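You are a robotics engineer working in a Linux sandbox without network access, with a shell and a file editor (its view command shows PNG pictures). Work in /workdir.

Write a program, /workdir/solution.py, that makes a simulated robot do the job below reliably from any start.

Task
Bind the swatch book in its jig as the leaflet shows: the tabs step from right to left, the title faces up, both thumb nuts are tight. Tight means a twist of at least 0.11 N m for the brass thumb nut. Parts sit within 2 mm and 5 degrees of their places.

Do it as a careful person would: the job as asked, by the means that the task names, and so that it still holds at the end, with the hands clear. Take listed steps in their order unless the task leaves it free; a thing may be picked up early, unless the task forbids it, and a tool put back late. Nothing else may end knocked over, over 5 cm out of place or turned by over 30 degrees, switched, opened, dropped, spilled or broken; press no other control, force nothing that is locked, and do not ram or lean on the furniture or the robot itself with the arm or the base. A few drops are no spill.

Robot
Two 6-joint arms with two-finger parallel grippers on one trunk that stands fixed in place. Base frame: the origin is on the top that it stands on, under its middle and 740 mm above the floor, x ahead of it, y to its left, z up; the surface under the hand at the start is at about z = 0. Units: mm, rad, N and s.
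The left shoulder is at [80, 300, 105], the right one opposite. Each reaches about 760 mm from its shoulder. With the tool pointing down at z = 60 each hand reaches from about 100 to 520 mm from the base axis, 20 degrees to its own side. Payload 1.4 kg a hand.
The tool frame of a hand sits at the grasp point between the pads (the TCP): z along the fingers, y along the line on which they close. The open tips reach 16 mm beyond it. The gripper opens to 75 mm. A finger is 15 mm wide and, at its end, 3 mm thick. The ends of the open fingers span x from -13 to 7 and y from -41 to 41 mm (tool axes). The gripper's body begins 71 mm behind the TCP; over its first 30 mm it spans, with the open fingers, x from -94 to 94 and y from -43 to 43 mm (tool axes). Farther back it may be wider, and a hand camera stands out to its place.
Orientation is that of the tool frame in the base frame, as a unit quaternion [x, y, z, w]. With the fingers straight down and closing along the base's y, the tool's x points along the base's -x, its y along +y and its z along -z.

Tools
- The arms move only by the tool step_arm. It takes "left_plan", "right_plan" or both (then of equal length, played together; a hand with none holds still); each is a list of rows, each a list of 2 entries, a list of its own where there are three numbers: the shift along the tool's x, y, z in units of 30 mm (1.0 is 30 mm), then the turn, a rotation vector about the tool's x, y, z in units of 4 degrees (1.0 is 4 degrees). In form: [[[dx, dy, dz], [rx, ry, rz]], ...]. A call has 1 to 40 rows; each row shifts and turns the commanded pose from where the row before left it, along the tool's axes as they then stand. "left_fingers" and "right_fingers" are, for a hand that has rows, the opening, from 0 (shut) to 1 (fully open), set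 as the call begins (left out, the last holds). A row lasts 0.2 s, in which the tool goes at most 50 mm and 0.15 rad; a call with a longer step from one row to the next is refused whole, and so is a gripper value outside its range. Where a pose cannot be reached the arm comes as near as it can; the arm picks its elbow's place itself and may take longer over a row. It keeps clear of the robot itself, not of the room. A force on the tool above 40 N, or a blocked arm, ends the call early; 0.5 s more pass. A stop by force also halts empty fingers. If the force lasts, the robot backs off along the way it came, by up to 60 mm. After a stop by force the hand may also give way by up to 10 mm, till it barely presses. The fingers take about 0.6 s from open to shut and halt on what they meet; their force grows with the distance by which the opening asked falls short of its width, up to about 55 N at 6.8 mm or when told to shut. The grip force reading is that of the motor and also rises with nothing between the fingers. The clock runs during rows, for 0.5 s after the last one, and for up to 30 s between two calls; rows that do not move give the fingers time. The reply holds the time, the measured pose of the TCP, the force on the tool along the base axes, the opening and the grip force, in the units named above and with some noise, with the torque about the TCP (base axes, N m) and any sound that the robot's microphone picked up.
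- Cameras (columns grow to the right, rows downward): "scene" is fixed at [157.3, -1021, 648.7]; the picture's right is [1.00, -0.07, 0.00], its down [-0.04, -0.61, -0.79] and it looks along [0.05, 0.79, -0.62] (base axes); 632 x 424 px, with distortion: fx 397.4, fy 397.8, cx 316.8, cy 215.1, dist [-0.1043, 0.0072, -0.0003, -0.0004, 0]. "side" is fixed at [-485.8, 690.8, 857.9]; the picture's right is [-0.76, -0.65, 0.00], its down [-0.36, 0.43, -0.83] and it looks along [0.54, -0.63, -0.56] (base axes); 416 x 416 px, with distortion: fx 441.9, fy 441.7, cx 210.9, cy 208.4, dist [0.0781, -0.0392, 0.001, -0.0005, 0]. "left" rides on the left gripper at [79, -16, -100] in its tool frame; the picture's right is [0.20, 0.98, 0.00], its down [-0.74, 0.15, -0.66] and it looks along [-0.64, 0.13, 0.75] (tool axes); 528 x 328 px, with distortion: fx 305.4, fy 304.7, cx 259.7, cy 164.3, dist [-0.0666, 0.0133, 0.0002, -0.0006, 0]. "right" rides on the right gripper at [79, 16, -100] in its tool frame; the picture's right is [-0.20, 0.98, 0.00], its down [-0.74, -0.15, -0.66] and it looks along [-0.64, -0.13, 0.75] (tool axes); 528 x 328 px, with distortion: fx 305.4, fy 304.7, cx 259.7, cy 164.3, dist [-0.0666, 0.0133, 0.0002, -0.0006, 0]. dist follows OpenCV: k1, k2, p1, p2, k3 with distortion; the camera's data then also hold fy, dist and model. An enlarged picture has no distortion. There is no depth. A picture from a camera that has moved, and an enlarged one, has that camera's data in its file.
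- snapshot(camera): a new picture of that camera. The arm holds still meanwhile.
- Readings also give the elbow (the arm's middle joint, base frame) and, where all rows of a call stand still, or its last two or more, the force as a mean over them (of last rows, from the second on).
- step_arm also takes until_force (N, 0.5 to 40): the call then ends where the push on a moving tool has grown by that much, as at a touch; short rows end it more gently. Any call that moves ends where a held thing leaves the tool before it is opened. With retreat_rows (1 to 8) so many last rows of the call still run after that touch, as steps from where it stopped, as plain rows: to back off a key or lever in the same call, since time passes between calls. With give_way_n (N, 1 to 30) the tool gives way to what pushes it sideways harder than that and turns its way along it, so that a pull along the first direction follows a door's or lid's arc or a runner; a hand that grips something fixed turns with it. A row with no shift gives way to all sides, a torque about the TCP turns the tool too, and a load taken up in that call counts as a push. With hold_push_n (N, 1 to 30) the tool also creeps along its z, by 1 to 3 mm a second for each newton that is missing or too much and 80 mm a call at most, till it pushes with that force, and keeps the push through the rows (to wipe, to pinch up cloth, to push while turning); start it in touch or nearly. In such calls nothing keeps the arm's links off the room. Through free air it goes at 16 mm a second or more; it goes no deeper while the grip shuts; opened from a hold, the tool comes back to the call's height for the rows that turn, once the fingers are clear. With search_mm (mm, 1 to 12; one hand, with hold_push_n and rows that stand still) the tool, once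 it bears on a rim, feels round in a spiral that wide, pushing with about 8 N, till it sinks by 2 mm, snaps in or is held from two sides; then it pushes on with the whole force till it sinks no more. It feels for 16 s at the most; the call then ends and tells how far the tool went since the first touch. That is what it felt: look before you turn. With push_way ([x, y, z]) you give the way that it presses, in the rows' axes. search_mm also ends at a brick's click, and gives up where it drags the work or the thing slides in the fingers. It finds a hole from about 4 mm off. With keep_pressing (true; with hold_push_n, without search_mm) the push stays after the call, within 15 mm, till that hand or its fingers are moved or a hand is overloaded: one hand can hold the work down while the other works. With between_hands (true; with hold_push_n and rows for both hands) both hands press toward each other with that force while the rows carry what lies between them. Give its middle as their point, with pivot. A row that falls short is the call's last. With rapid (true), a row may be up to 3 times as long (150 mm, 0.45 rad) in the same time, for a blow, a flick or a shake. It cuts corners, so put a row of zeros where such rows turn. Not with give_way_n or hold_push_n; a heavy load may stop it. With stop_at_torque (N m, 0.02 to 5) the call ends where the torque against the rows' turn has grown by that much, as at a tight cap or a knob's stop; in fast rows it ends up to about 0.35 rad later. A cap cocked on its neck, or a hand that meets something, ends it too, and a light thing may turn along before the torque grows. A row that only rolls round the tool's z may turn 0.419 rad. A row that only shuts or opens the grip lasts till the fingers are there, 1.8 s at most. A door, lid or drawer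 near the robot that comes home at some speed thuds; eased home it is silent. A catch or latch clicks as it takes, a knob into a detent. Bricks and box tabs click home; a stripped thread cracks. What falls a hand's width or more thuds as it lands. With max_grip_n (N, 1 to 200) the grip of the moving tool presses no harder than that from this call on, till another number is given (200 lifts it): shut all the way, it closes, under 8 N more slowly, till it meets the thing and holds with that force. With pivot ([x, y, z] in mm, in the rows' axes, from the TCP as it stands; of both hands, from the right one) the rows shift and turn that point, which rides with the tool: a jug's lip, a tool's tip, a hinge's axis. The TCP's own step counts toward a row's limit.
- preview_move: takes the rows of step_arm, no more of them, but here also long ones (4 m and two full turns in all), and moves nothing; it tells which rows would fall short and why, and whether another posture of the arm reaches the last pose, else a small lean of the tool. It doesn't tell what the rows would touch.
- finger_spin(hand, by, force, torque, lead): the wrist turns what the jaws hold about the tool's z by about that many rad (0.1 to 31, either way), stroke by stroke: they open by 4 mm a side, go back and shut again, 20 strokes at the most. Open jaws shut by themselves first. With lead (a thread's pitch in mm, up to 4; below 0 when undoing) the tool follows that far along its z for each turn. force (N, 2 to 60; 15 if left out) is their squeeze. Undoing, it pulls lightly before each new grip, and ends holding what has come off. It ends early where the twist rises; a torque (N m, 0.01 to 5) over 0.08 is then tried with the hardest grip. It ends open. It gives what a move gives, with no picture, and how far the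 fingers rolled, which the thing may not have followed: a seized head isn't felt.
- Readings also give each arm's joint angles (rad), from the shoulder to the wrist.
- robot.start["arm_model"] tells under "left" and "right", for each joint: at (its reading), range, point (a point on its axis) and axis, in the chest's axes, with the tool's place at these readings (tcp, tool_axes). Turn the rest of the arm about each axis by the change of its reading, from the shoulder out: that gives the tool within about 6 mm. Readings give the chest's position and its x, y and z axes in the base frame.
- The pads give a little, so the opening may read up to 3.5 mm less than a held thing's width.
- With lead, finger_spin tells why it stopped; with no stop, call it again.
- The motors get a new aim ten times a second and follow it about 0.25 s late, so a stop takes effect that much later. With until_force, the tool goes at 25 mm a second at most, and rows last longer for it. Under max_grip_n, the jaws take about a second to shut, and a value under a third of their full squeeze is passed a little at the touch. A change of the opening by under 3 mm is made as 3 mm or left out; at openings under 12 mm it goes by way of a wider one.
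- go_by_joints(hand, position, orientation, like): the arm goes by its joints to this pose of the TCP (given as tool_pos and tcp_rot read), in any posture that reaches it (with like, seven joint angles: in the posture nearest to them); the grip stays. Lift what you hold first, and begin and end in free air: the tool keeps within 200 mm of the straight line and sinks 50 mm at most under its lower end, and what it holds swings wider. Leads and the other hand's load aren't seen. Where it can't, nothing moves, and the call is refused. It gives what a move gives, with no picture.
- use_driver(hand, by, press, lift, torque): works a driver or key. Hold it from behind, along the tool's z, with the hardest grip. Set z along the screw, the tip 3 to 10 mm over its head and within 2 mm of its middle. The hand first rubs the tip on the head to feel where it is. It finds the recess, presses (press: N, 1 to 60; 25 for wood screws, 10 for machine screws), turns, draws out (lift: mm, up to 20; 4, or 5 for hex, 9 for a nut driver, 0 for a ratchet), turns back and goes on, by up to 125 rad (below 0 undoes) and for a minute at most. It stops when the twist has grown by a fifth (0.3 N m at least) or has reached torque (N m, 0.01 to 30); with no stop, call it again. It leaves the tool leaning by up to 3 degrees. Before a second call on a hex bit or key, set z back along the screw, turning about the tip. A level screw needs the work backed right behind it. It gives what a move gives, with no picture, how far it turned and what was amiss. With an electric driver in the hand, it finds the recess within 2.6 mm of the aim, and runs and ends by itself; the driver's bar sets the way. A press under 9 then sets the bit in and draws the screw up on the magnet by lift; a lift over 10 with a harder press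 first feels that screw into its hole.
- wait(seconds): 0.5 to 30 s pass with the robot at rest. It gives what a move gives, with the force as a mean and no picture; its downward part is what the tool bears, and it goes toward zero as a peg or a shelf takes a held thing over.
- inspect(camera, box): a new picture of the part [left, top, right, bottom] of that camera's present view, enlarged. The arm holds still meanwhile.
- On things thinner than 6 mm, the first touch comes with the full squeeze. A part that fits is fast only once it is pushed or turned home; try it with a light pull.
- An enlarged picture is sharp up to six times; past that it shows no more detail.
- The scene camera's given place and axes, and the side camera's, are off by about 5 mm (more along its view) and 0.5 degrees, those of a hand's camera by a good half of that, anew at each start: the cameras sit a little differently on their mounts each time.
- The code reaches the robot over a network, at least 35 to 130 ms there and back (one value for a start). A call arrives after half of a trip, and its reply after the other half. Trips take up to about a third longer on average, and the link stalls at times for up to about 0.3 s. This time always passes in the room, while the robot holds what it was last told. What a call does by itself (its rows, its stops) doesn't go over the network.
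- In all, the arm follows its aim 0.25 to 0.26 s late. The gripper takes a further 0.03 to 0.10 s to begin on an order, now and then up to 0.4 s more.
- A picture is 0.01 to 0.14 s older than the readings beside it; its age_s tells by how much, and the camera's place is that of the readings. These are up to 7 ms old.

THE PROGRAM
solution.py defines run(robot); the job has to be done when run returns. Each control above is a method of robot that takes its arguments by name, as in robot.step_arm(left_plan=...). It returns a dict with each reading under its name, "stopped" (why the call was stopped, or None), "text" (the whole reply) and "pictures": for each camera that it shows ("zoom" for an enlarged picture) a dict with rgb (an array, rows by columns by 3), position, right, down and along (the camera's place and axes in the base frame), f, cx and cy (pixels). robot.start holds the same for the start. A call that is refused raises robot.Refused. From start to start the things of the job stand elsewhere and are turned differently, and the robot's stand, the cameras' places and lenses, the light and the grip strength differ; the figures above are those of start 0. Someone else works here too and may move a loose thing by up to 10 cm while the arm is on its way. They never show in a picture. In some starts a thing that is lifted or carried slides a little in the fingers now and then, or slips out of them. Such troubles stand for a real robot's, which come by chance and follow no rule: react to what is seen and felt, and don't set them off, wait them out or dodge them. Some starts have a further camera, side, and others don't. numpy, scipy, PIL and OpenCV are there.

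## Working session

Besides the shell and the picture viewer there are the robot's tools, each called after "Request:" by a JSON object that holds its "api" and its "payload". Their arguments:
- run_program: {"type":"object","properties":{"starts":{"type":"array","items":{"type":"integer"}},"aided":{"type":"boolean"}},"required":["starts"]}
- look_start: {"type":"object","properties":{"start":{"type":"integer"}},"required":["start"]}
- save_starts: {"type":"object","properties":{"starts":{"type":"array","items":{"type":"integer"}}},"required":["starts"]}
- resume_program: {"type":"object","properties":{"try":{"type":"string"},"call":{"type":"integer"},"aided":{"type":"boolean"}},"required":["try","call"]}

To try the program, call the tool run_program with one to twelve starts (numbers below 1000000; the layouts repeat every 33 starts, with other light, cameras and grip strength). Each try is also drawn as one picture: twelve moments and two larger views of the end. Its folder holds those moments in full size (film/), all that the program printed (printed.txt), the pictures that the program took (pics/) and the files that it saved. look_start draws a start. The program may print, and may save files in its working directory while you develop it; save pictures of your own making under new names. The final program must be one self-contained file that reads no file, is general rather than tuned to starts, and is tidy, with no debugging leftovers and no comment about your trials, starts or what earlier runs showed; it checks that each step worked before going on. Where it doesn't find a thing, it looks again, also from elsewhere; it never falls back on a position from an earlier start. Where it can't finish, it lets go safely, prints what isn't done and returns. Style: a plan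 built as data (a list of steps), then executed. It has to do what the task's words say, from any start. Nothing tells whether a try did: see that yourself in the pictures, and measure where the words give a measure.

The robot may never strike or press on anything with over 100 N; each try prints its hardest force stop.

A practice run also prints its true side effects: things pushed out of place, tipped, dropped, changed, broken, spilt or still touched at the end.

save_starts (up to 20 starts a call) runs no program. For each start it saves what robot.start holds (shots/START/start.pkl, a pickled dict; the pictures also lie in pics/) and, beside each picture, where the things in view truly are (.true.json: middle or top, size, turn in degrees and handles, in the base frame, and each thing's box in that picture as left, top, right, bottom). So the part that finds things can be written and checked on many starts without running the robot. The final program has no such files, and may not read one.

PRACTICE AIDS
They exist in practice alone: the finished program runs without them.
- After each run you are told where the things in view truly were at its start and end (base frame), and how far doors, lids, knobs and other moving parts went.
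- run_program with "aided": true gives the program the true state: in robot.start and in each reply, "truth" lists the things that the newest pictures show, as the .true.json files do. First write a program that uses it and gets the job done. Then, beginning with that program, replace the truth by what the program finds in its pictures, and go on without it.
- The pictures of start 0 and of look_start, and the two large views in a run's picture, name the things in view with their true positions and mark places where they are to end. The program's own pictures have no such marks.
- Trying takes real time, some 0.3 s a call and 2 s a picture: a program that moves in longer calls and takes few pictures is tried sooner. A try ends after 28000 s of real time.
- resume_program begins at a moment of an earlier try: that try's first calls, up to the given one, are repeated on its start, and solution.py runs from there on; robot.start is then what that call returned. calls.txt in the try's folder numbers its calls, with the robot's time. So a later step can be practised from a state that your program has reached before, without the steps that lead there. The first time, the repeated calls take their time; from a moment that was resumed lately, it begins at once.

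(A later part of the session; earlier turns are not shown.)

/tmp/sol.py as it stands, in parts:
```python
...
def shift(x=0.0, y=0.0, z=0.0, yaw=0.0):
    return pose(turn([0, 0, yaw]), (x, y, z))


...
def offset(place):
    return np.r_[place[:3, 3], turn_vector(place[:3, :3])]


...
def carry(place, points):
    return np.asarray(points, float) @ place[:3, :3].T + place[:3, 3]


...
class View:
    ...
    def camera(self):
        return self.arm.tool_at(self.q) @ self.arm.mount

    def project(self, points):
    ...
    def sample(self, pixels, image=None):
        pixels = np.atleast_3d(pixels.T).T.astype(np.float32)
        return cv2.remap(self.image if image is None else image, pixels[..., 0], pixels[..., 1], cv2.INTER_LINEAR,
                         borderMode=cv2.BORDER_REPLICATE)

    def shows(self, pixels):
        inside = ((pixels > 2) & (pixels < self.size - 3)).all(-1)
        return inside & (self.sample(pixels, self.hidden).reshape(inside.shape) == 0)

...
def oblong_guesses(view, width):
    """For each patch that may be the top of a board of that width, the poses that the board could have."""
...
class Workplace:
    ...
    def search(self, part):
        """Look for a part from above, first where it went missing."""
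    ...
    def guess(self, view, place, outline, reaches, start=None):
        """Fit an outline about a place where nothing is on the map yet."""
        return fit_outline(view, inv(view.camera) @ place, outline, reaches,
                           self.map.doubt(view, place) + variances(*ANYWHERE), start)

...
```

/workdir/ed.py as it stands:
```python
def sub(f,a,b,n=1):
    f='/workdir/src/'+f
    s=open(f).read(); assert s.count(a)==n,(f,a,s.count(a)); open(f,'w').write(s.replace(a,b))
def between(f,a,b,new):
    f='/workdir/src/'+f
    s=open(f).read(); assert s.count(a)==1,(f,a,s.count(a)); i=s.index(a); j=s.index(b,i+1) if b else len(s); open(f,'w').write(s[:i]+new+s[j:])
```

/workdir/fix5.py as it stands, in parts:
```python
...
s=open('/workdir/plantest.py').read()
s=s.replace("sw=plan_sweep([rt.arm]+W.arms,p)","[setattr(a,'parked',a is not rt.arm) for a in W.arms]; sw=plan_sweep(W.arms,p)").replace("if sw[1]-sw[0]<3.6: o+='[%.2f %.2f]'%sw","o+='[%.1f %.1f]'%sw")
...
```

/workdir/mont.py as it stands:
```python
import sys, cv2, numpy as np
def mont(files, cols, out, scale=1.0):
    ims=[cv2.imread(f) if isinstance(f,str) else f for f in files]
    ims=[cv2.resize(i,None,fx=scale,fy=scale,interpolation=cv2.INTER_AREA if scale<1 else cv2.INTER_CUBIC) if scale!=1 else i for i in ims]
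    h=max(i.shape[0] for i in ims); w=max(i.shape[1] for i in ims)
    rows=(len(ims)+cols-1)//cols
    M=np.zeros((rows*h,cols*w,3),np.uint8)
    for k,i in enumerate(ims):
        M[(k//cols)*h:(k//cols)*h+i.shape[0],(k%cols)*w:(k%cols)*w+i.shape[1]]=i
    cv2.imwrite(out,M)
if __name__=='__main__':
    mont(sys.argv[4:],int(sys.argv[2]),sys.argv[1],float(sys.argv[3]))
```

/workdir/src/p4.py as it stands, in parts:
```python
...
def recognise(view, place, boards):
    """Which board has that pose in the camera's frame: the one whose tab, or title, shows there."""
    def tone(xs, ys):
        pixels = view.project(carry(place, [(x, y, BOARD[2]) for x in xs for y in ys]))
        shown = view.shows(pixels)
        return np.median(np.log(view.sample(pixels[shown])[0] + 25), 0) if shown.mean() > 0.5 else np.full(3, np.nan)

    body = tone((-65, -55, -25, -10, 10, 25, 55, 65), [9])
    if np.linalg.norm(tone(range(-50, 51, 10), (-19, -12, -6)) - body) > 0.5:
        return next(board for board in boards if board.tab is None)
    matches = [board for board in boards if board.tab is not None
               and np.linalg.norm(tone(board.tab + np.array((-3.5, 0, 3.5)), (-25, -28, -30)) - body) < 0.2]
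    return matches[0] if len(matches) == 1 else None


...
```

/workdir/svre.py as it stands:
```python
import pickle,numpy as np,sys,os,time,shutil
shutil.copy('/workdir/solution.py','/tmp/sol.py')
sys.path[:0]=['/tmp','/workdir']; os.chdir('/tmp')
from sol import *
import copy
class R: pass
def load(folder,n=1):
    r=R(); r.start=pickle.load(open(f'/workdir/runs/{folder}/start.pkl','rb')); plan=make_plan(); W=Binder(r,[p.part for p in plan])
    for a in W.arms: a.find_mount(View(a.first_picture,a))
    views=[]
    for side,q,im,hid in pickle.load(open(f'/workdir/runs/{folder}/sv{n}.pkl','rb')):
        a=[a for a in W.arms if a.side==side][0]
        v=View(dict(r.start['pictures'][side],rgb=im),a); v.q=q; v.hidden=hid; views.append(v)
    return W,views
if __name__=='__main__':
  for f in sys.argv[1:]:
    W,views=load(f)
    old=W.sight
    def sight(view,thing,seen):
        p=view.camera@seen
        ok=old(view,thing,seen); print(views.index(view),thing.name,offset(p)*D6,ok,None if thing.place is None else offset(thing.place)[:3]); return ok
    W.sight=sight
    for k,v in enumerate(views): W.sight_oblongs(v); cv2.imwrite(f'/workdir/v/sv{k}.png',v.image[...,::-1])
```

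View /workdir/v/m.png

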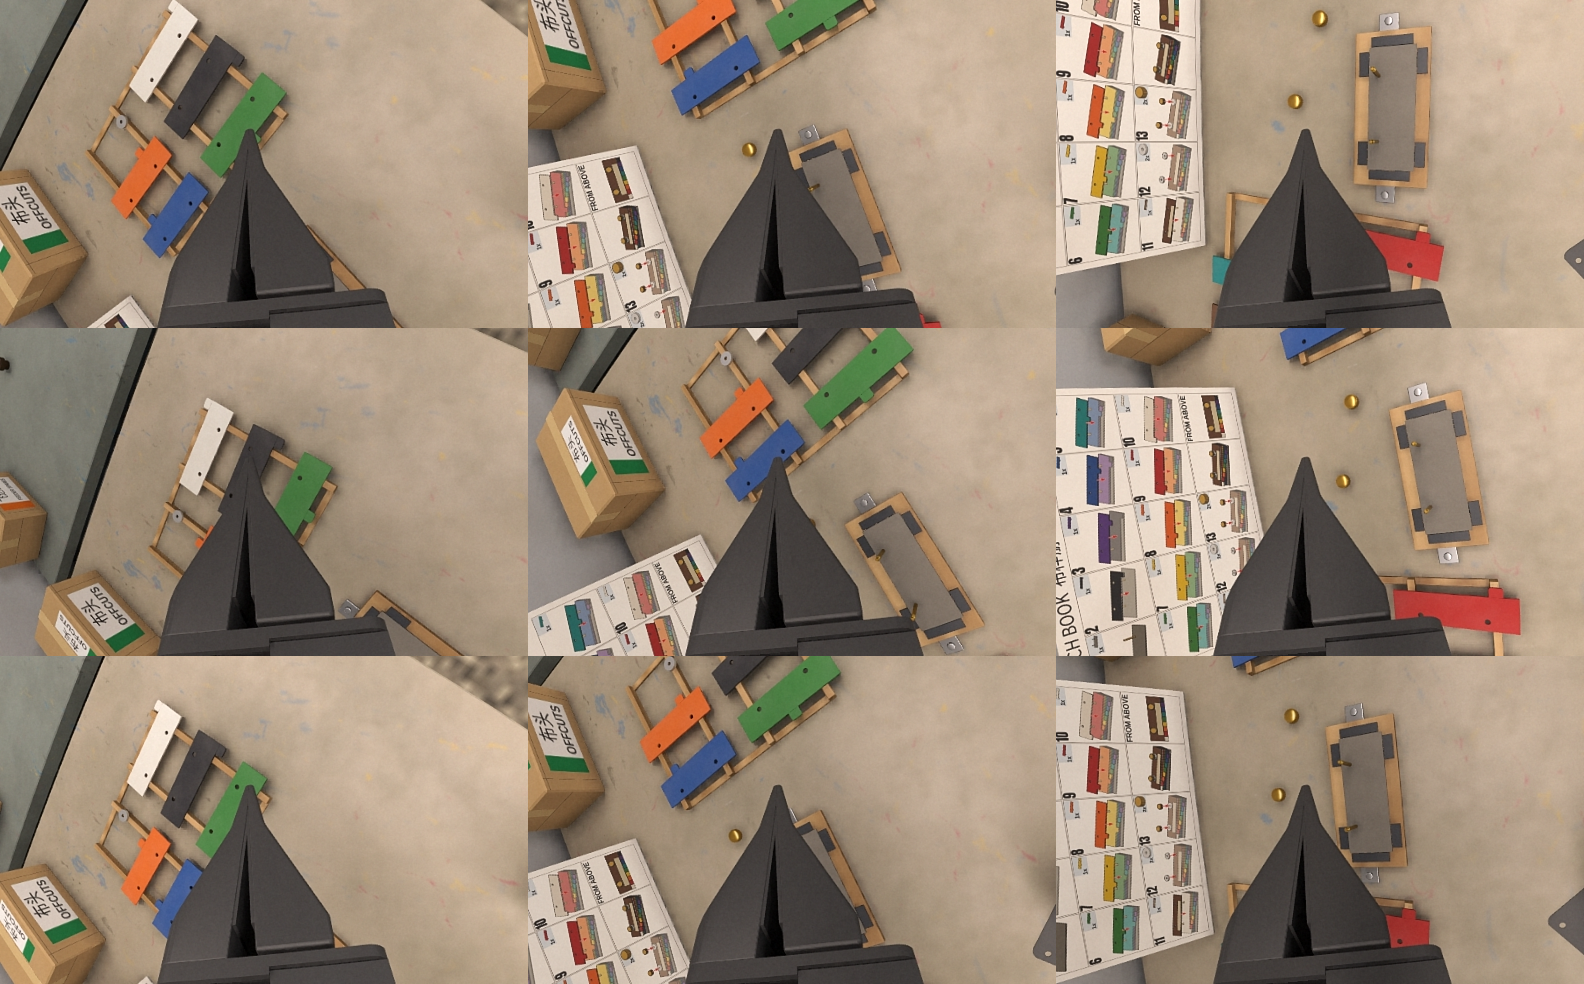

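```bash
cd /workdir; cat > sv3.py <<'E'
from svre import *
import glob
out=[]
for f in sorted(glob.glob('/workdir/runs/04[27]_*/sv1.pkl'))[int(sys.argv[1])::2]:
  W,views=load(f.split('/')[3]); boards=W.parts[:10]
  for k,v in enumerate(views):
    seen=[]
    for places in oblong_guesses(v,44):
        if any(np.linalg.norm(places[0][:2,3]-s)<20 for s in seen): continue
        fit=max((W.guess(v,shift(z=12)@p,plain_outline,(8,4,2,1)) for p in places),key=lambda f:f.count)
        if fit.share>.78 and fit.count>80:
            seen.append(places[0][:2,3])
            def tone(xs,ys):
                px=v.project(carry(fit.place,[(x,y,3) for x in xs for y in ys])); s=v.shows(px)
                return np.median(np.log(v.sample(px[s])[0]+25),0) if s.mean()>.5 else np.full(3,np.nan)
            body=tone((-65,-55,-25,-10,10,25,55,65),[9])
            if np.linalg.norm(tone(range(-50,51,10),(-19,-12,-6))-body)>.5: continue
            out.append((f.split('/')[3],k,body,np.array([tone(b.tab+np.array((-3.5,0,3.5)),(-25,-28,-30))-body for b in boards[:9]]),offset(v.camera@fit.place)[:2]))
pickle.dump(out,open('/tmp/tones%s.pkl'%sys.argv[1],'wb'))
E
python3 sv3.py 0 & python3 sv3.py 1; wait; cat > sv4.py <<'E'
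import pickle,numpy as np
np.set_printoptions(precision=2,suppress=True,linewidth=200)
T=sum([pickle.load(open('/tmp/tones%d.pkl'%k,'rb')) for k in (0,1)],[]); print(len(T))
R=[]
for f,k,body,d,xy in T:
    a=np.nan_to_num(np.linalg.norm(d,axis=1),nan=9); b=np.nan_to_num(np.linalg.norm(4*d-3.3*d.mean(1,keepdims=True),axis=1),nan=9)
    R.append((*np.sort(a)[:2],*np.sort(b)[:2]))
    if not(R[-1][0]<.15 and R[-1][1]>.25) or not(R[-1][2]<.15 and R[-1][3]>.25): print(f,k,xy.round(),(np.exp(body)-25).round(),a.argmin(),b.argmin(),np.array(R[-1]))
E
python3 sv4.py
```

```text
504
042_start67 1 [ 179. -658.] [35. 32. 28.] 2 2 [1.89 1.96 1.32 1.37]
042_start67 2 [ 256. -365.] [51. 49. 53.] 8 0 [0.08 0.08 0.06 0.08]
042_start67 4 [ 277. -441.] [216. 205. 200.] 4 7 [0.57 0.64 0.77 0.87]
042_start67 5 [402. 266.] [ 49. 128. 132.] 3 3 [0.08 0.48 0.25 1.2 ]
042_start67 6 [398. 266.] [ 48. 122. 127.] 3 3 [0.07 0.43 0.19 1.69]
042_start67 6 [202. 227.] [161.  52.  52.] 1 1 [0.39 0.7  1.55 1.77]
042_start67 10 [757. 432.] [157. 138. 114.] 2 2 [0.15 0.15 0.45 0.45]
042_start67 12 [430. 234.] [ 37.  98. 101.] 3 3 [0.05 0.65 0.16 2.58]
042_start67 13 [229. 197.] [136.  43.  42.] 7 7 [0.24 0.56 0.17 1.91]
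042_start67 13 [ 388. -255.] [ 45.  68. 116.] 2 2 [0.06 0.65 0.19 2.4 ]
042_start69 3 [ 220. -243.] [100. 168.  97.] 3 0 [0.63 0.73 1.48 1.63]
042_start69 5 [ 399. -182.] [ 74. 111. 179.] 2 2 [0.07 0.66 0.18 2.53]
042_start69 5 [410. 311.] [ 66. 172. 172.] 3 3 [0.11 0.41 0.3  1.05]
042_start69 6 [409. 321.] [ 64. 167. 166.] 3 3 [0.11 0.38 0.27 1.28]
042_start69 6 [222. 248.] [204.  73.  69.] 7 7 [0.13 0.46 0.17 1.05]
042_start69 11 [413. 301.] [ 61. 152. 151.] 3 3 [0.04 0.68 0.17 2.74]
042_start69 11 [225. 233.] [212.  75.  70.] 7 7 [0.1  0.51 0.17 1.96]
042_start69 12 [226. 236.] [184.  64.  60.] 7 7 [0.08 0.57 0.16 2.06]
042_start69 12 [ 395. -188.] [ 66.  98. 158.] 2 2 [0.07 0.68 0.18 2.47]
042_start69 13 [228. 237.] [199.  67.  63.] 7 7 [0.24 0.57 0.17 2.01]
042_start69 13 [ 244. -317.] [69. 67. 66.] 0 0 [0.05 0.22 0.04 0.45]
042_start71 3 [ 373. -530.] [224. 106.  51.] 1 1 [0.45 0.66 1.75 2.59]
042_start71 5 [397.  77.] [ 42. 107. 104.] 3 3 [0.1  0.63 0.24 2.1 ]
042_start71 7 [209. 109.] [ 87.  63. 109.] 2 2 [0.39 0.49 1.5  1.53]
042_start71 7 [385.  70.] [ 44. 110. 107.] 3 3 [0.07 0.68 0.2  2.4 ]
042_start71 8 [187.  29.] [159.  52.  48.] 7 7 [0.1  0.56 0.15 1.8 ]
042_start71 13 [392. 100.] [ 46. 118. 114.] 3 3 [0.07 0.63 0.28 2.52]
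042_start71 13 [233. 222.] [191. 152.  40.] 5 5 [0.11 0.55 0.15 2.19]
042_start71 13 [196.  54.] [135.  44.  40.] 0 0 [9. 9. 9. 9.]
042_start71 14 [379.  82.] [ 47. 121. 117.] 3 3 [0.09 0.66 0.25 2.61]
042_start71 15 [377.  75.] [ 43. 113. 109.] 3 3 [0.11 0.68 0.32 2.49]
042_start73 2 [ 361. -564.] [189.  95.  47.] 6 6 [0.04 0.4  0.17 1.58]
042_start73 5 [424.  78.] [ 44. 119. 112.] 3 3 [0.11 0.65 0.3  2.17]
042_start73 6 [421.  87.] [ 46. 119. 114.] 3 3 [0.06 0.65 0.19 2.36]
042_start73 8 [426.  62.] [ 43. 115. 107.] 3 3 [0.07 0.65 0.25 2.33]
042_start73 12 [429.  40.] [ 47. 129. 129.] 3 3 [0.11 0.71 0.34 2.81]
042_start73 13 [420.  34.] [ 50. 133. 132.] 3 3 [0.07 0.68 0.23 2.74]
042_start73 13 [ 181. -481.] [ 63. 110.  61.] 4 4 [0.03 0.19 0.06 0.42]
042_start73 14 [428.  54.] [ 49. 133. 132.] 3 3 [0.12 0.7  0.31 2.8 ]
042_start73 15 [427.  63.] [ 52. 136. 135.] 3 3 [0.08 0.69 0.23 2.74]
042_start75 4 [ 267. -449.] [175. 165. 148.] 4 4 [0.56 0.69 0.95 0.99]
042_start75 4 [ 262. -362.] [46. 44. 42.] 0 0 [0.06 0.23 0.06 0.43]
042_start75 5 [ 424. -262.] [ 52.  75. 117.] 8 8 [0.66 0.67 2.36 2.47]
042_start75 5 [449. 263.] [ 45. 116. 110.] 3 3 [0.09 0.49 0.26 1.72]
042_start75 6 [437. 261.] [ 43. 109. 104.] 3 3 [0.07 0.58 0.23 2.14]
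042_start75 7 [280. 109.] [149.  48.  43.] 7 7 [0.05 0.53 0.17 1.77]
042_start75 11 [211. 279.] [150. 119.  31.] 5 5 [0.06 0.51 0.15 2.03]
042_start75 12 [416. 261.] [ 37. 101.  96.] 3 3 [0.13 0.68 0.3  2.67]
042_start75 12 [272. 121.] [127.  40.  36.] 0 0 [9. 9. 9. 9.]
042_start75 13 [251. 207.] [63. 43. 79.] 1 1 [0.11 0.42 0.22 1.57]
042_start75 13 [279. 125.] [119.  38.  34.] 7 7 [0.15 0.47 0.17 1.72]
042_start75 13 [ 244. -272.] [41. 72. 36.] 4 4 [0.04 0.2  0.05 0.48]
042_start93 4 [ 246. -356.] [220. 218. 208.] 4 4 [0.58 0.6  1.03 1.08]
042_start93 5 [428. 319.] [ 53. 142. 141.] 3 3 [0.12 0.46 0.33 0.98]
042_start93 6 [422. 326.] [ 52. 136. 135.] 3 3 [0.09 0.39 0.23 1.19]
042_start93 6 [227. 278.] [166.  57.  54.] 7 7 [0.1  0.38 0.17 1.47]
042_start93 9 [605. 744.] [187. 157. 106.] 4 6 [0.02 0.03 0.03 0.03]
047_start102 4 [ 421. -272.] [212. 104.  54.] 6 6 [0.09 0.41 0.16 1.59]
047_start102 6 [410. 321.] [ 54. 135. 135.] 3 3 [0.08 0.35 0.2  1.01]
047_start102 11 [413. 301.] [ 43. 110. 111.] 3 3 [0.05 0.65 0.17 2.57]
047_start102 11 [225. 233.] [149.  51.  49.] 7 7 [0.1  0.51 0.16 1.86]
047_start102 12 [234. 322.] [ 85.  63. 114.] 8 8 [0.53 0.65 1.62 1.63]
047_start102 12 [225. 236.] [146.  49.  47.] 7 7 [0.08 0.54 0.16 1.95]
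047_start102 12 [ 394. -188.] [ 51.  78. 129.] 2 2 [0.07 0.65 0.21 2.35]
047_start102 13 [ 221. -234.] [ 63. 109.  62.] 4 4 [0.05 0.24 0.06 0.96]
047_start102 13 [ 244. -318.] [50. 50. 51.] 0 0 [0.01 0.24 0.04 0.35]
047_start110 3 [ 212. -482.] [58. 53. 53.] 2 2 [0.25 0.68 0.49 0.69]
047_start110 4 [ 392. -425.] [184.  83.  41.] 0 0 [9. 9. 9. 9.]
047_start110 7 [393. 187.] [ 44. 109. 108.] 3 3 [0.09 0.62 0.21 2.38]
047_start110 12 [406. 163.] [ 53. 133. 134.] 3 3 [0.11 0.65 0.23 2.6 ]
047_start110 13 [231. 264.] [210. 167.  47.] 7 7 [0.55 0.59 2.21 2.34]
047_start110 13 [ 221. -499.] [60. 58. 61.] 0 0 [0.14 0.25 0.12 0.35]
047_start126 5 [432. 333.] [ 49. 132. 132.] 3 3 [0.12 0.32 0.34 0.88]
047_start126 6 [ 229. -256.] [54. 52. 52.] 0 0 [0.01 0.11 0.03 0.42]
047_start126 6 [420. 327.] [ 51. 131. 130.] 3 3 [0.07 0.34 0.21 1.19]
047_start126 6 [260. 448.] [201. 162.  49.] 1 1 [0.51 0.66 2.02 2.63]
047_start126 10 [207. 262.] [162.  53.  48.] 7 7 [0.07 0.66 0.18 1.9 ]
047_start126 11 [409. 322.] [ 45. 115. 111.] 3 3 [0.07 0.64 0.26 2.49]
047_start126 11 [235. 363.] [ 91.  65. 112.] 2 2 [0.43 0.43 1.52 1.59]
047_start126 11 [215. 280.] [159.  52.  48.] 7 7 [0.08 0.57 0.2  1.87]
042_start68 4 [ 228. -358.] [192. 182. 171.] 1 4 [0.58 0.58 0.98 0.98]
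042_start68 5 [425. 296.] [ 46. 118. 117.] 3 3 [0.1  0.47 0.27 1.25]
042_start68 6 [418. 293.] [ 47. 122. 122.] 3 3 [0.1  0.47 0.22 1.78]
042_start68 6 [228. 358.] [201. 158.  44.] 5 5 [0.09 0.56 0.31 2.17]
042_start68 11 [411. 276.] [ 52. 125. 121.] 6 6 [0.66 0.7  2.65 2.72]
042_start68 12 [410. 268.] [ 57. 145. 140.] 3 3 [0.12 0.69 0.3  2.72]
042_start68 12 [240. 162.] [193.  63.  58.] 7 7 [0.05 0.58 0.15 1.98]
042_start68 13 [225. 240.] [ 91.  63. 112.] 3 6 [0.54 0.61 1.66 1.68]
042_start68 13 [234. 154.] [161.  50.  46.] 7 7 [0.21 0.57 0.17 2.  ]
042_start68 13 [ 404. -333.] [189.  88.  39.] 6 6 [0.07 0.49 0.18 1.76]
042_start68 13 [ 221. -306.] [50. 45. 45.] 0 0 [0.1  0.15 0.11 0.29]
042_start70 2 [ 232. -603.] [255. 255. 255.] 4 4 [0.33 0.37 0.97 1.02]
042_start70 2 [ 677. -664.] [200. 196. 195.] 7 5 [0.31 0.31 0.95 0.96]
042_start70 6 [346.  -3.] [ 78. 188. 191.] 3 3 [0.11 0.71 0.29 2.62]
042_start70 7 [167.  93.] [148. 107. 189.] 3 8 [0.49 0.51 1.67 1.71]
042_start70 7 [136.  10.] [253.  87.  86.] 7 7 [0.08 0.57 0.15 2.1 ]
042_start70 7 [335.  24.] [ 77. 178. 182.] 3 3 [0.06 0.67 0.21 2.67]
042_start70 8 [332.  28.] [ 81. 183. 186.] 3 3 [0.07 0.68 0.15 2.59]
042_start70 9 [716. 575.] [199. 169. 130.] 7 6 [0.15 0.15 0.38 0.39]
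042_start70 13 [326.   8.] [ 60. 145. 143.] 3 3 [0.1  0.7  0.29 2.79]
042_start70 13 [ 411. -480.] [ 74. 101. 160.] 2 2 [0.07 0.57 0.25 2.28]
042_start70 13 [ 229. -454.] [ 83. 133.  75.] 4 4 [0.03 0.17 0.06 0.44]
042_start70 13 [ 220. -541.] [73. 67. 68.] 0 0 [0.11 0.31 0.11 0.24]
042_start70 14 [342.   2.] [ 43. 105. 103.] 3 3 [0.07 0.67 0.2  2.64]
042_start70 15 [345.   8.] [ 52. 122. 120.] 3 3 [0.09 0.68 0.23 2.65]
042_start70 15 [219. 163.] [221. 171.  47.] 1 1 [0.62 0.77 2.45 2.9 ]
042_start72 3 [ 199. -477.] [73. 69. 71.] 2 2 [0.12 0.47 0.4  0.58]
042_start72 3 [ 985. -188.] [151. 139. 128.] 0 0 [0.29 0.33 0.2  0.23]
042_start72 4 [ 388. -424.] [ 70.  98. 158.] 6 8 [0.71 0.74 2.42 2.42]
042_start72 6 [358.  75.] [ 65. 160. 161.] 3 3 [0.09 0.7  0.26 2.57]
042_start72 7 [339.  83.] [ 63. 152. 153.] 3 3 [0.06 0.7  0.19 2.73]
042_start72 7 [168. -23.] [211.  72.  69.] 7 7 [0.09 0.56 0.16 2.22]
042_start72 13 [335.  73.] [ 61. 157. 162.] 3 3 [0.11 0.72 0.3  2.82]
042_start72 13 [ 392. -434.] [ 67.  99. 166.] 8 6 [0.58 0.63 2.33 2.34]
042_start72 15 [349.  86.] [ 57. 146. 151.] 3 3 [0.13 0.69 0.28 2.72]
042_start74 4 [ 914. -198.] [115. 110. 104.] 7 8 [0.56 0.56 0.53 0.99]
042_start74 5 [404.  15.] [ 63. 164. 165.] 3 3 [0.08 0.7  0.26 2.46]
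042_start74 6 [411.  11.] [ 65. 164. 165.] 3 3 [0.06 0.69 0.19 2.52]
042_start74 7 [392.  21.] [ 58. 151. 152.] 3 3 [0.08 0.72 0.24 2.76]
042_start74 8 [391.  30.] [ 57. 144. 145.] 3 3 [0.06 0.69 0.17 2.44]
042_start74 8 [193.  -2.] [192.  68.  65.] 7 7 [0.09 0.56 0.16 2.04]
042_start74 12 [403.  -9.] [ 63. 154. 151.] 3 3 [0.11 0.73 0.34 2.89]
042_start74 13 [387. -14.] [ 66. 156. 152.] 3 3 [0.08 0.71 0.22 2.8 ]
042_start74 13 [235. 116.] [243. 191.  54.] 5 5 [0.11 0.55 0.26 2.2 ]
042_start74 14 [415.   9.] [ 58. 142. 138.] 3 3 [0.12 0.72 0.27 2.86]
042_start74 15 [418.  21.] [ 64. 150. 146.] 3 3 [0.1  0.71 0.2  2.77]
042_start86 3 [ 587. -523.] [255. 254. 254.] 6 3 [0.27 0.28 0.39 0.45]
042_start86 3 [ 521. -468.] [91. 90. 93.] 0 0 [0.09 0.13 0.07 0.41]
042_start86 3 [ 455. -415.] [106. 179. 105.] 0 0 [0.39 0.67 1.42 1.47]
042_start86 6 [239. -73.] [212.  76.  74.] 7 7 [0.06 0.57 0.18 1.89]
042_start86 6 [312. 117.] [ 70. 176. 180.] 3 3 [0.09 0.73 0.26 2.7 ]
042_start86 7 [300. 133.] [ 68. 177. 181.] 3 3 [0.1  0.69 0.28 2.76]
042_start86 8 [222. -54.] [228.  83.  81.] 7 7 [0.1  0.58 0.18 1.91]
042_start86 10 [316. 453.] [213. 182. 149.] 0 6 [0.16 0.16 0.55 0.55]
042_start86 12 [310. 152.] [ 50. 121. 120.] 3 3 [0.07 0.68 0.22 2.72]
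042_start86 12 [ 477. -374.] [ 91. 141.  80.] 4 4 [0.04 0.24 0.05 0.54]
042_start86 12 [ 654. -296.] [226. 113.  58.] 6 6 [0.06 0.41 0.2  1.45]
042_start86 13 [318. 154.] [ 59. 142. 140.] 3 3 [0.1  0.72 0.28 2.79]
042_start86 13 [ 493. -402.] [ 98. 152.  84.] 4 4 [0.04 0.2  0.11 0.41]
042_start86 14 [218. -35.] [222.  74.  70.] 7 7 [0.08 0.55 0.19 1.92]
042_start86 15 [214. -48.] [224.  74.  69.] 5 5 [0.64 0.69 1.92 1.93]
042_start97 3 [ 222. -533.] [208.  95.  43.] 1 1 [0.52 0.64 1.88 2.54]
042_start97 4 [863.  31.] [44. 39. 36.] 0 0 [0.38 1.12 0.33 0.85]
042_start97 6 [360.  56.] [ 50. 117. 110.] 3 3 [0.09 0.66 0.2  2.41]
042_start97 7 [350.  56.] [ 44. 105.  99.] 3 3 [0.05 0.67 0.2  2.54]
042_start97 8 [347.  57.] [ 48. 112. 105.] 3 3 [0.05 0.62 0.16 2.3 ]
042_start97 9 [600. 603.] [195. 164. 120.] 5 4 [0.12 0.12 0.31 0.32]
042_start97 10 [708. 217.] [180. 140.  91.] 8 6 [0.44 0.52 1.21 1.22]
042_start97 13 [349.  64.] [ 47. 113. 107.] 3 3 [0.07 0.65 0.17 2.55]
042_start97 13 [ 230. -440.] [ 55.  76. 120.] 2 2 [0.07 0.57 0.22 2.16]
042_start97 13 [ 246. -525.] [202.  93.  43.] 6 6 [0.07 0.44 0.24 1.7 ]
042_start97 14 [180. -55.] [173.  56.  51.] 7 7 [0.11 0.57 0.2  1.78]
042_start97 14 [339.  67.] [ 45. 112. 107.] 3 3 [0.12 0.68 0.24 2.69]
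047_start104 5 [395.  76.] [ 43. 109. 108.] 3 3 [0.06 0.54 0.19 2.1 ]
047_start104 6 [396.  80.] [ 46. 113. 113.] 3 3 [0.06 0.65 0.16 2.36]
047_start104 7 [210. 109.] [ 90.  64. 115.] 2 2 [0.45 0.53 1.63 1.66]
047_start104 7 [191.  24.] [161.  53.  51.] 7 7 [0.09 0.55 0.17 2.2 ]
047_start104 7 [387.  70.] [ 46. 115. 114.] 3 3 [0.1  0.67 0.22 2.53]
047_start104 8 [384.  72.] [ 41. 102. 102.] 3 3 [0.05 0.61 0.16 2.29]
047_start104 8 [188.  29.] [144.  46.  44.] 7 7 [0.07 0.53 0.16 1.94]
047_start104 11 [715. 231.] [185. 158. 128.] 0 0 [0.21 0.22 0.54 0.59]
047_start104 13 [393. 100.] [ 55. 136. 134.] 3 3 [0.06 0.62 0.25 2.46]
047_start104 13 [216. 138.] [ 91.  64. 116.] 1 1 [0.17 0.4  0.14 1.58]
047_start104 13 [197.  54.] [154.  50.  46.] 0 0 [9. 9. 9. 9.]
047_start104 14 [378.  81.] [ 53. 129. 129.] 3 3 [0.11 0.65 0.22 2.53]
047_start104 15 [377.  74.] [ 48. 125. 125.] 3 3 [0.14 0.7  0.39 2.55]
047_start119 3 [ 524. -471.] [66. 61. 61.] 0 0 [0.1  0.15 0.08 0.39]
047_start119 3 [ 456. -416.] [ 77. 127.  69.] 0 0 [0.35 0.62 1.39 1.47]
047_start119 4 [ 651. -339.] [233. 112.  55.] 1 1 [0.42 0.61 1.61 2.42]
047_start119 6 [239. -71.] [148.  47.  43.] 7 7 [0.05 0.56 0.18 1.9 ]
047_start119 6 [312. 119.] [ 44. 115. 111.] 3 3 [0.11 0.73 0.33 2.52]
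047_start119 7 [299. 132.] [ 53. 129. 126.] 3 3 [0.08 0.68 0.21 2.67]
047_start119 12 [312. 152.] [ 45. 114. 112.] 3 3 [0.07 0.67 0.26 2.68]
047_start119 12 [ 553. -464.] [69. 66. 65.] 0 0 [0.05 0.18 0.06 0.35]
047_start119 13 [318. 155.] [ 53. 136. 133.] 3 3 [0.1  0.7  0.28 2.82]
047_start119 13 [ 619. -504.] [251. 244. 233.] 3 3 [0.44 0.47 0.44 0.46]
047_start119 13 [ 489. -392.] [ 91. 150.  83.] 4 4 [0.03 0.22 0.08 0.65]
047_start119 14 [218. -37.] [207.  72.  68.] 7 7 [0.1  0.52 0.17 1.93]
047_start119 15 [213. -48.] [207.  70.  66.] 5 5 [0.64 0.65 1.93 1.95]
047_start130 3 [ 222. -533.] [237. 106.  48.] 1 1 [0.52 0.63 1.8  2.47]
047_start130 3 [ 834. -381.] [47. 99. 88.] 4 4 [0.34 0.56 1.29 1.53]
047_start130 4 [867.  36.] [54. 44. 41.] 0 0 [0.19 1.19 0.26 0.88]
047_start130 4 [ 839. -160.] [87. 53. 86.] 2 2 [0.07 0.42 0.23 1.21]
047_start130 5 [825.  68.] [103.  81.  66.] 5 5 [1.16 1.17 0.85 0.86]
047_start130 6 [358.  56.] [ 58. 127. 117.] 3 3 [0.1  0.7  0.23 2.69]
047_start130 6 [194. -60.] [171.  49.  44.] 7 7 [0.1  0.56 0.17 1.95]
047_start130 7 [350.  54.] [ 52. 115. 106.] 3 3 [0.07 0.68 0.22 2.65]
047_start130 8 [346.  56.] [ 60. 133. 123.] 3 3 [0.07 0.7  0.27 2.49]
047_start130 13 [349.  63.] [ 49. 127. 124.] 3 3 [0.1  0.7  0.27 2.72]
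047_start130 13 [ 230. -441.] [ 58.  86. 140.] 2 2 [0.05 0.67 0.19 2.27]
047_start130 13 [ 246. -526.] [214. 108.  50.] 6 6 [0.1  0.43 0.32 1.6 ]
047_start130 14 [179. -56.] [167.  57.  53.] 7 7 [0.1  0.59 0.15 1.83]
047_start130 15 [342.  57.] [ 41. 114. 109.] 3 3 [0.11 0.71 0.35 2.7 ]
```

```bash
cd /workdir; cat > sv4.py <<'E'
import pickle,numpy as np
np.set_printoptions(precision=2,suppress=True,linewidth=200)
T=sum([pickle.load(open('/tmp/tones%d.pkl'%k,'rb')) for k in (0,1)],[]); n=0
for f,k,body,d,xy in T:
    a=np.linalg.norm(d,axis=1)<.2; b=a&(d.std(1)<.028+.13*body.std()); n+=b.sum()==1
    if (a!=b).any(): print(f,k,xy.round(),(np.exp(body)-25).round(),np.flatnonzero(a),np.flatnonzero(b))
print(n)
E
python3 sv4.py; cat > fix11.py <<'E'
from ed import *
sub('p4.py',"""    body = tone((-65, -55, -25, -10, 10, 25, 55, 65), [9])
""","""    def has_tab(x):
        change = tone(x + np.array((-3.5, 0, 3.5)), (-25, -28, -30)) - body
        return np.linalg.norm(change) < 0.2 and change.std() < 0.028 + 0.13 * body.std()

    body = tone((-65, -55, -25, -10, 10, 25, 55, 65), [9])
""")
sub('p4.py',"""    matches = [board for board in boards if board.tab is not None
               and np.linalg.norm(tone(board.tab + np.array((-3.5, 0, 3.5)), (-25, -28, -30)) - body) < 0.2]
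""","""    matches = [board for board in boards if board.tab is not None and has_tab(board.tab)]
""")
E
python3 fix11.py; grep -h "^[0-9]* round" runs/04[27]_*/log.txt | awk '{print}' | sed -E 's/ +/ /g' | python3 -c "
import sys,re
for l in sys.stdin:
    m=re.search(r'round (\w+ \w+) \[(.*?)\] (\S+) (\d+) \[(.*?)\]',l); z=float(m[5].split()[2])
    if float(m[3])<.97 or abs(z-6)>18 or float(m[5].split()[0])>560: print(l.strip())
" | head -40
```

```text
042_start67 10 [757. 432.] [157. 138. 114.] [0 1 2 3 4 5 6 7 8] []
042_start73 13 [ 181. -481.] [ 63. 110.  61.] [4 7] [4]
047_start126 6 [ 229. -256.] [54. 52. 52.] [0 3 4 5 6] [0]
042_start68 13 [ 221. -306.] [50. 45. 45.] [0 1 8] [0]
042_start70 9 [716. 575.] [199. 169. 130.] [2 3 4 5 6 7 8] []
042_start70 13 [ 229. -454.] [ 83. 133.  75.] [1 4] [4]
042_start72 3 [ 199. -477.] [73. 69. 71.] [2] []
042_start86 3 [ 521. -468.] [91. 90. 93.] [0 3 4 5 6] [0]
042_start86 10 [316. 453.] [213. 182. 149.] [0 1 2 3 6] []
047_start119 3 [ 524. -471.] [66. 61. 61.] [0 8] [0]
047_start119 12 [ 553. -464.] [69. 66. 65.] [0 1 7] [0]
450
0 round second nut [659.08 -70.96 -1.26] 0.92 77 [666.49 -68.55 -10.48]
179 round first nut [328.21 24.87 17.02] 0.98 82 [319.66 28.32 42.43]
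179 round first nut [327.41 18.98 24.92] 0.99 83 [323.32 23.83 49.58]
179 round second nut [666.73 -17.86 -15.35] 0.79 66 [670.73 -23.55 -24.73]
0 round first nut [ 664.49 -254.09 -1.28] 0.81 68 [ 676.65 -246.99 -16.42]
82 round first nut [ 381.62 -279.41 -1.26] 0.87 73 [ 381.81 -279.58 -0.39]
0 round first nut [ 681.11 -195.43 -2.59] 0.98 82 [ 690.43 -193.33 -13.51]
160 round first nut [ 326.56 -162.55 22.94] 0.89 75 [ 326.07 -164.2 52.72]
160 round first nut [ 330.21 -161.55 24.84] 1.0 84 [ 323.45 -161.59 50.3 ]
160 round first nut [ 755.24 -152.81 -14.41] 0.94 79 [ 750. -151.98 -10.75]
160 round first nut [ 760.29 -192.93 -24.97] 0.98 82 [ 755.47 -192.61 -21.59]
160 round first nut [ 316.95 -165.79 3.23] 0.98 82 [ 321.8 -167.94 41.73]
160 round second nut [ 323.79 -158.68 2.94] 0.92 77 [ 326.62 -163.03 48.96]
160 round second nut [ 326.76 -154.53 21. ] 0.9 76 [ 327.34 -165.64 43.95]
160 round second nut [ 326.51 -167.69 13.89] 0.98 82 [ 322.9 -162.25 50.13]
160 round second nut [ 754.01 -163.85 -35.9 ] 0.98 82 [ 744.4 -165.7 -27.64]
0 round second nut [ 365.91 -162.02 -25.78] 1.0 84 [ 364.56 -161.43 -12.57]
157 round first nut [ 268.83 -185. 13.38] 0.8 67 [ 270. -185.34 54.25]
158 round first nut [ 270.8 -188.59 23.48] 0.83 70 [ 269.43 -188.43 24.55]
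172 round second nut [ 722.12 -116.3 -2.14] 0.48 40 [ 721.1 -119.88 -1.96]
172 round second nut [ 752.16 -148.44 -15.32] 0.42 35 [ 764.8 -149.51 -29.36]
0 round second nut [702.65 129.03 -19.34] 0.96 81 [692.96 121.12 -9.81]
0 round second washer [ 711.75 -453.45 15.66] 1.0 60 [ 697.79 -432.37 28.76]
197 round first nut [690.55 73.54 0.83] 0.94 79 [700.96 77.94 -9.13]
306 round second nut [681.65 55.25 9.51] 0.5 42 [681.41 56.51 8.79]
306 round second nut [341.51 82.55 30.04] 0.96 81 [334.66 73.58 53.28]
306 round second nut [340.2 94.54 22.38] 1.0 84 [331.09 77.46 54.66]
306 round second nut [308.36 44.48 1.25] 0.56 47 [310.8 47.59 -3.15]
0 round second nut [ 363.32 -140.16 -23.51] 1.0 84 [ 362.28 -141.98 -16.07]
169 round first nut [ 237.32 -155.25 19.75] 0.86 72 [ 236.58 -154.35 46.91]
169 round first nut [ 235.63 -156.43 24.62] 0.93 78 [ 233.92 -152.71 49.94]
169 round second nut [ 212.22 -159.88 -5.85] 0.86 72 [ 220.13 -161.54 17.87]
169 round second nut [ 219.13 -154.44 -7.19] 0.8 67 [ 230.04 -159.3 32.93]
169 round second nut [ 231.26 -162.69 14.93] 0.9 76 [ 234.54 -159.98 44.1 ]
169 round second nut [ 266.45 -144.99 -6.32] 0.29 24 [ 261.77 -144.57 -7.35]
169 round second nut [ 221.23 -168.65 8.06] 0.88 74 [ 228.34 -160.92 40.67]
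0 round second nut [657.12 40.68 -0.32] 0.44 37 [667.33 42.31 -8.57]
0 round second nut [ 676.02 -156.51 2.66] 0.68 57 [ 677.61 -157.95 -0.62]
197 round second nut [367.91 63.06 1. ] 0.9 76 [363.08 54.53 27.65]
0 round first nut [688.88 99.53 -4.5 ] 0.98 82 [688.36 101.6 -4.3 ]
```

```bash
cd /workdir; for f in runs/04[27]_*/log.txt; do echo $f $(grep -m1 SURVEY $f | sed -E "s/.*('first ', [^)]*\), \('second', [^)]*)\)\]$/\1/") $(awk '/SURVEY/{exit} /round .* nut/{print $(NF-5), $(NF-4), $(NF-3)}' $f | wc -l); done; grep -m12 "round .* nut" runs/047_start119/log.txt
```

```text
runs/042_start67/log.txt 'first ', [390, -136, 0, 8]), ('second', [401, -68, 0, 5] 2
runs/042_start68/log.txt 'first ', [412, -58, 0, -3]), ('second', [670, -69, -11, 4] 2
runs/042_start69/log.txt 'first ', [435, 85, 0, -6]), ('second', [376, -9, 0, -12] 2
runs/042_start70/log.txt 'first ', [673, -247, -6, -21]), ('second', [388, -280, -10, 26] 2
runs/042_start71/log.txt 'first ', [698, -192, -11, -11]), ('second', [472, -232, 0, 6] 2
runs/042_start72/log.txt 'first ', [341, -267, -1, 7]), ('second', [367, -161, -19, 19] 2
runs/042_start73/log.txt 'first ', [438, -267, 0, 6]), ('second', [489, -402, 0, -7] 2
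runs/042_start74/log.txt 'first ', [349, -214, -4, -1]), ('second', [399, -204, 0, -11] 2
runs/042_start75/log.txt 'first ', [381, -60, 0, 0]), ('second', [437, -96, 0, 13] 2
runs/042_start86/log.txt 'first ', [512, -204, 0, 0]), ('second', [686, 112, 0, 1] 2
runs/042_start93/log.txt 'first ', [511, -3, 0, -10]), ('second', [390, 41, 0, -5] 2
runs/042_start97/log.txt 'first ', [307, -187, -1, 6]), ('second', [361, -142, -12, 3] 2
runs/047_start102/log.txt 'first ', [434, 78, 0, -13]), ('second', [375, -15, 0, 2] 3
runs/047_start104/log.txt 'first ', [476, -232, 0, 17]), ('second', [473, -162, 0, 5] 3
runs/047_start110/log.txt 'first ', [375, -219, 0, -12]), ('second', [512, 58, 0, 18] 2
runs/047_start119/log.txt 'first ', [685, 98, -1, -18]), ('second', [455, -113, 0, 7] 2
runs/047_start126/log.txt 'first ', [504, 0, 0, -14]), ('second', [385, 43, 0, -10] 2
runs/047_start130/log.txt 'first ', [307, -186, -1, 10]), ('second', [361, -141, -13, 7] 2
0 round first nut [688.88  99.53  -4.5 ] 0.98 82 [688.36 101.6   -4.3 ]
0 round second nut [ 461.76 -112.87   -1.21] 1.0 84 [ 456.65 -115.17    6.68]
0 round first nut [ 460.03 -108.81   -2.85] 1.0 84 [ 456.4  -110.2     4.14]
0 round second nut [ 507.91 -213.51   -6.14] 1.0 84 [ 503.88 -213.19    1.22]
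0 round first nut [ 463.37 -106.26   -7.94] 1.0 61 [ 457.73 -111.57    3.89]
0 round second nut [ 510.51 -212.82   -9.83] 1.0 84 [ 502.56 -214.72    3.41]
0 round first nut [687.08  94.7   -3.94] 1.0 84 [689.99 100.31  -8.28]
0 round second nut [ 461.11 -115.16    0.42] 1.0 84 [ 458.64 -116.47    5.41]
```

```bash
cd /workdir; for s in 68 70 71 86; do grep -E "route .* nut|TROUBLE .* nut|round .* nut" runs/042_start$s/log.txt | sed -n 3,8p | cut -c1-150; echo; done; python3 mont.py v/m.png 4 0.7 $(ls runs/047_start119/pics/0*zoom.png | head -2) $(ls runs/047_start102/pics/0*zoom.png | head -3) $(ls runs/047_start104/pics/0*zoom.png | head -3) $(ls runs/047_start130/pics/0*zoom.png | head -4)
```

```text
141 route first nut [413.7  -58.94   0.02   0.    -0.    -2.93] right x0 yaw0 tilt8 roll0 None t 1134.5
176 route second nut [668.29 -68.27 -13.05   8.7   12.49   4.71] right x0 yaw0 tilt43 roll0 [392.  84.   0.] t 1520.2
177 TROUBLE second nut 0 the second nut is not where it was
177 round second nut [ 372.3  -125.46  -21.49] 1.0 84 [ 373.15 -126.8    -5.99]
177 route second nut [ 372.66 -128.65    2.88    6.44   -1.8     1.01] right x0 yaw0 tilt-0 roll0 None t 1539.6

82 round first nut [ 381.62 -279.41   -1.26] 0.87 73 [ 381.81 -279.58   -0.39]
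82 round second nut [ 520.73 -212.91    4.37] 1.0 84 [ 519.72 -212.31    6.97]
117 route first nut [ 384.93 -278.89   -0.07    0.05    0.02   42.3 ] right x0 yaw0 tilt-0 roll0 None t 1176.9
150 route second nut [ 515.72 -207.21   -0.04   -0.     -0.     -6.19] right x0 yaw0 tilt8 roll0 None t 1516.6

131 route first nut [ 701.73 -189.7   -11.2    -6.43    9.43  -11.4 ] right x0 yaw0 tilt43 roll0 [ 408. -300.    0.] t 1163.3
132 TROUBLE first nut 0 the first nut is not where it was
132 round first nut [ 481.52 -154.88   -3.46] 1.0 84 [ 479.76 -155.22   -0.18]
132 route first nut [ 479.85 -156.83   -0.03    0.01    0.     -5.64] right x0 yaw0 tilt-0 roll0 None t 1189.6
158 TROUBLE first nut 1 the first nut does not show on its post
160 TROUBLE first nut 2 the first nut does not show on the posts

149 route first nut [ 512.46 -197.38   -0.03    0.     -0.     -0.42] right x0 yaw0 tilt8 roll0 None t 1200.5
195 TROUBLE first nut 0 the first nut does not show on its post
197 TROUBLE first nut 1 the first nut does not show on the posts
197 round first nut [690.55  73.54   0.83] 0.94 79 [700.96  77.94  -9.13]
197 TROUBLE first nut 2 no arm can bring the first nut to the jig
197 TROUBLE first nut 3 no arm can bring the first nut to the jig
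```

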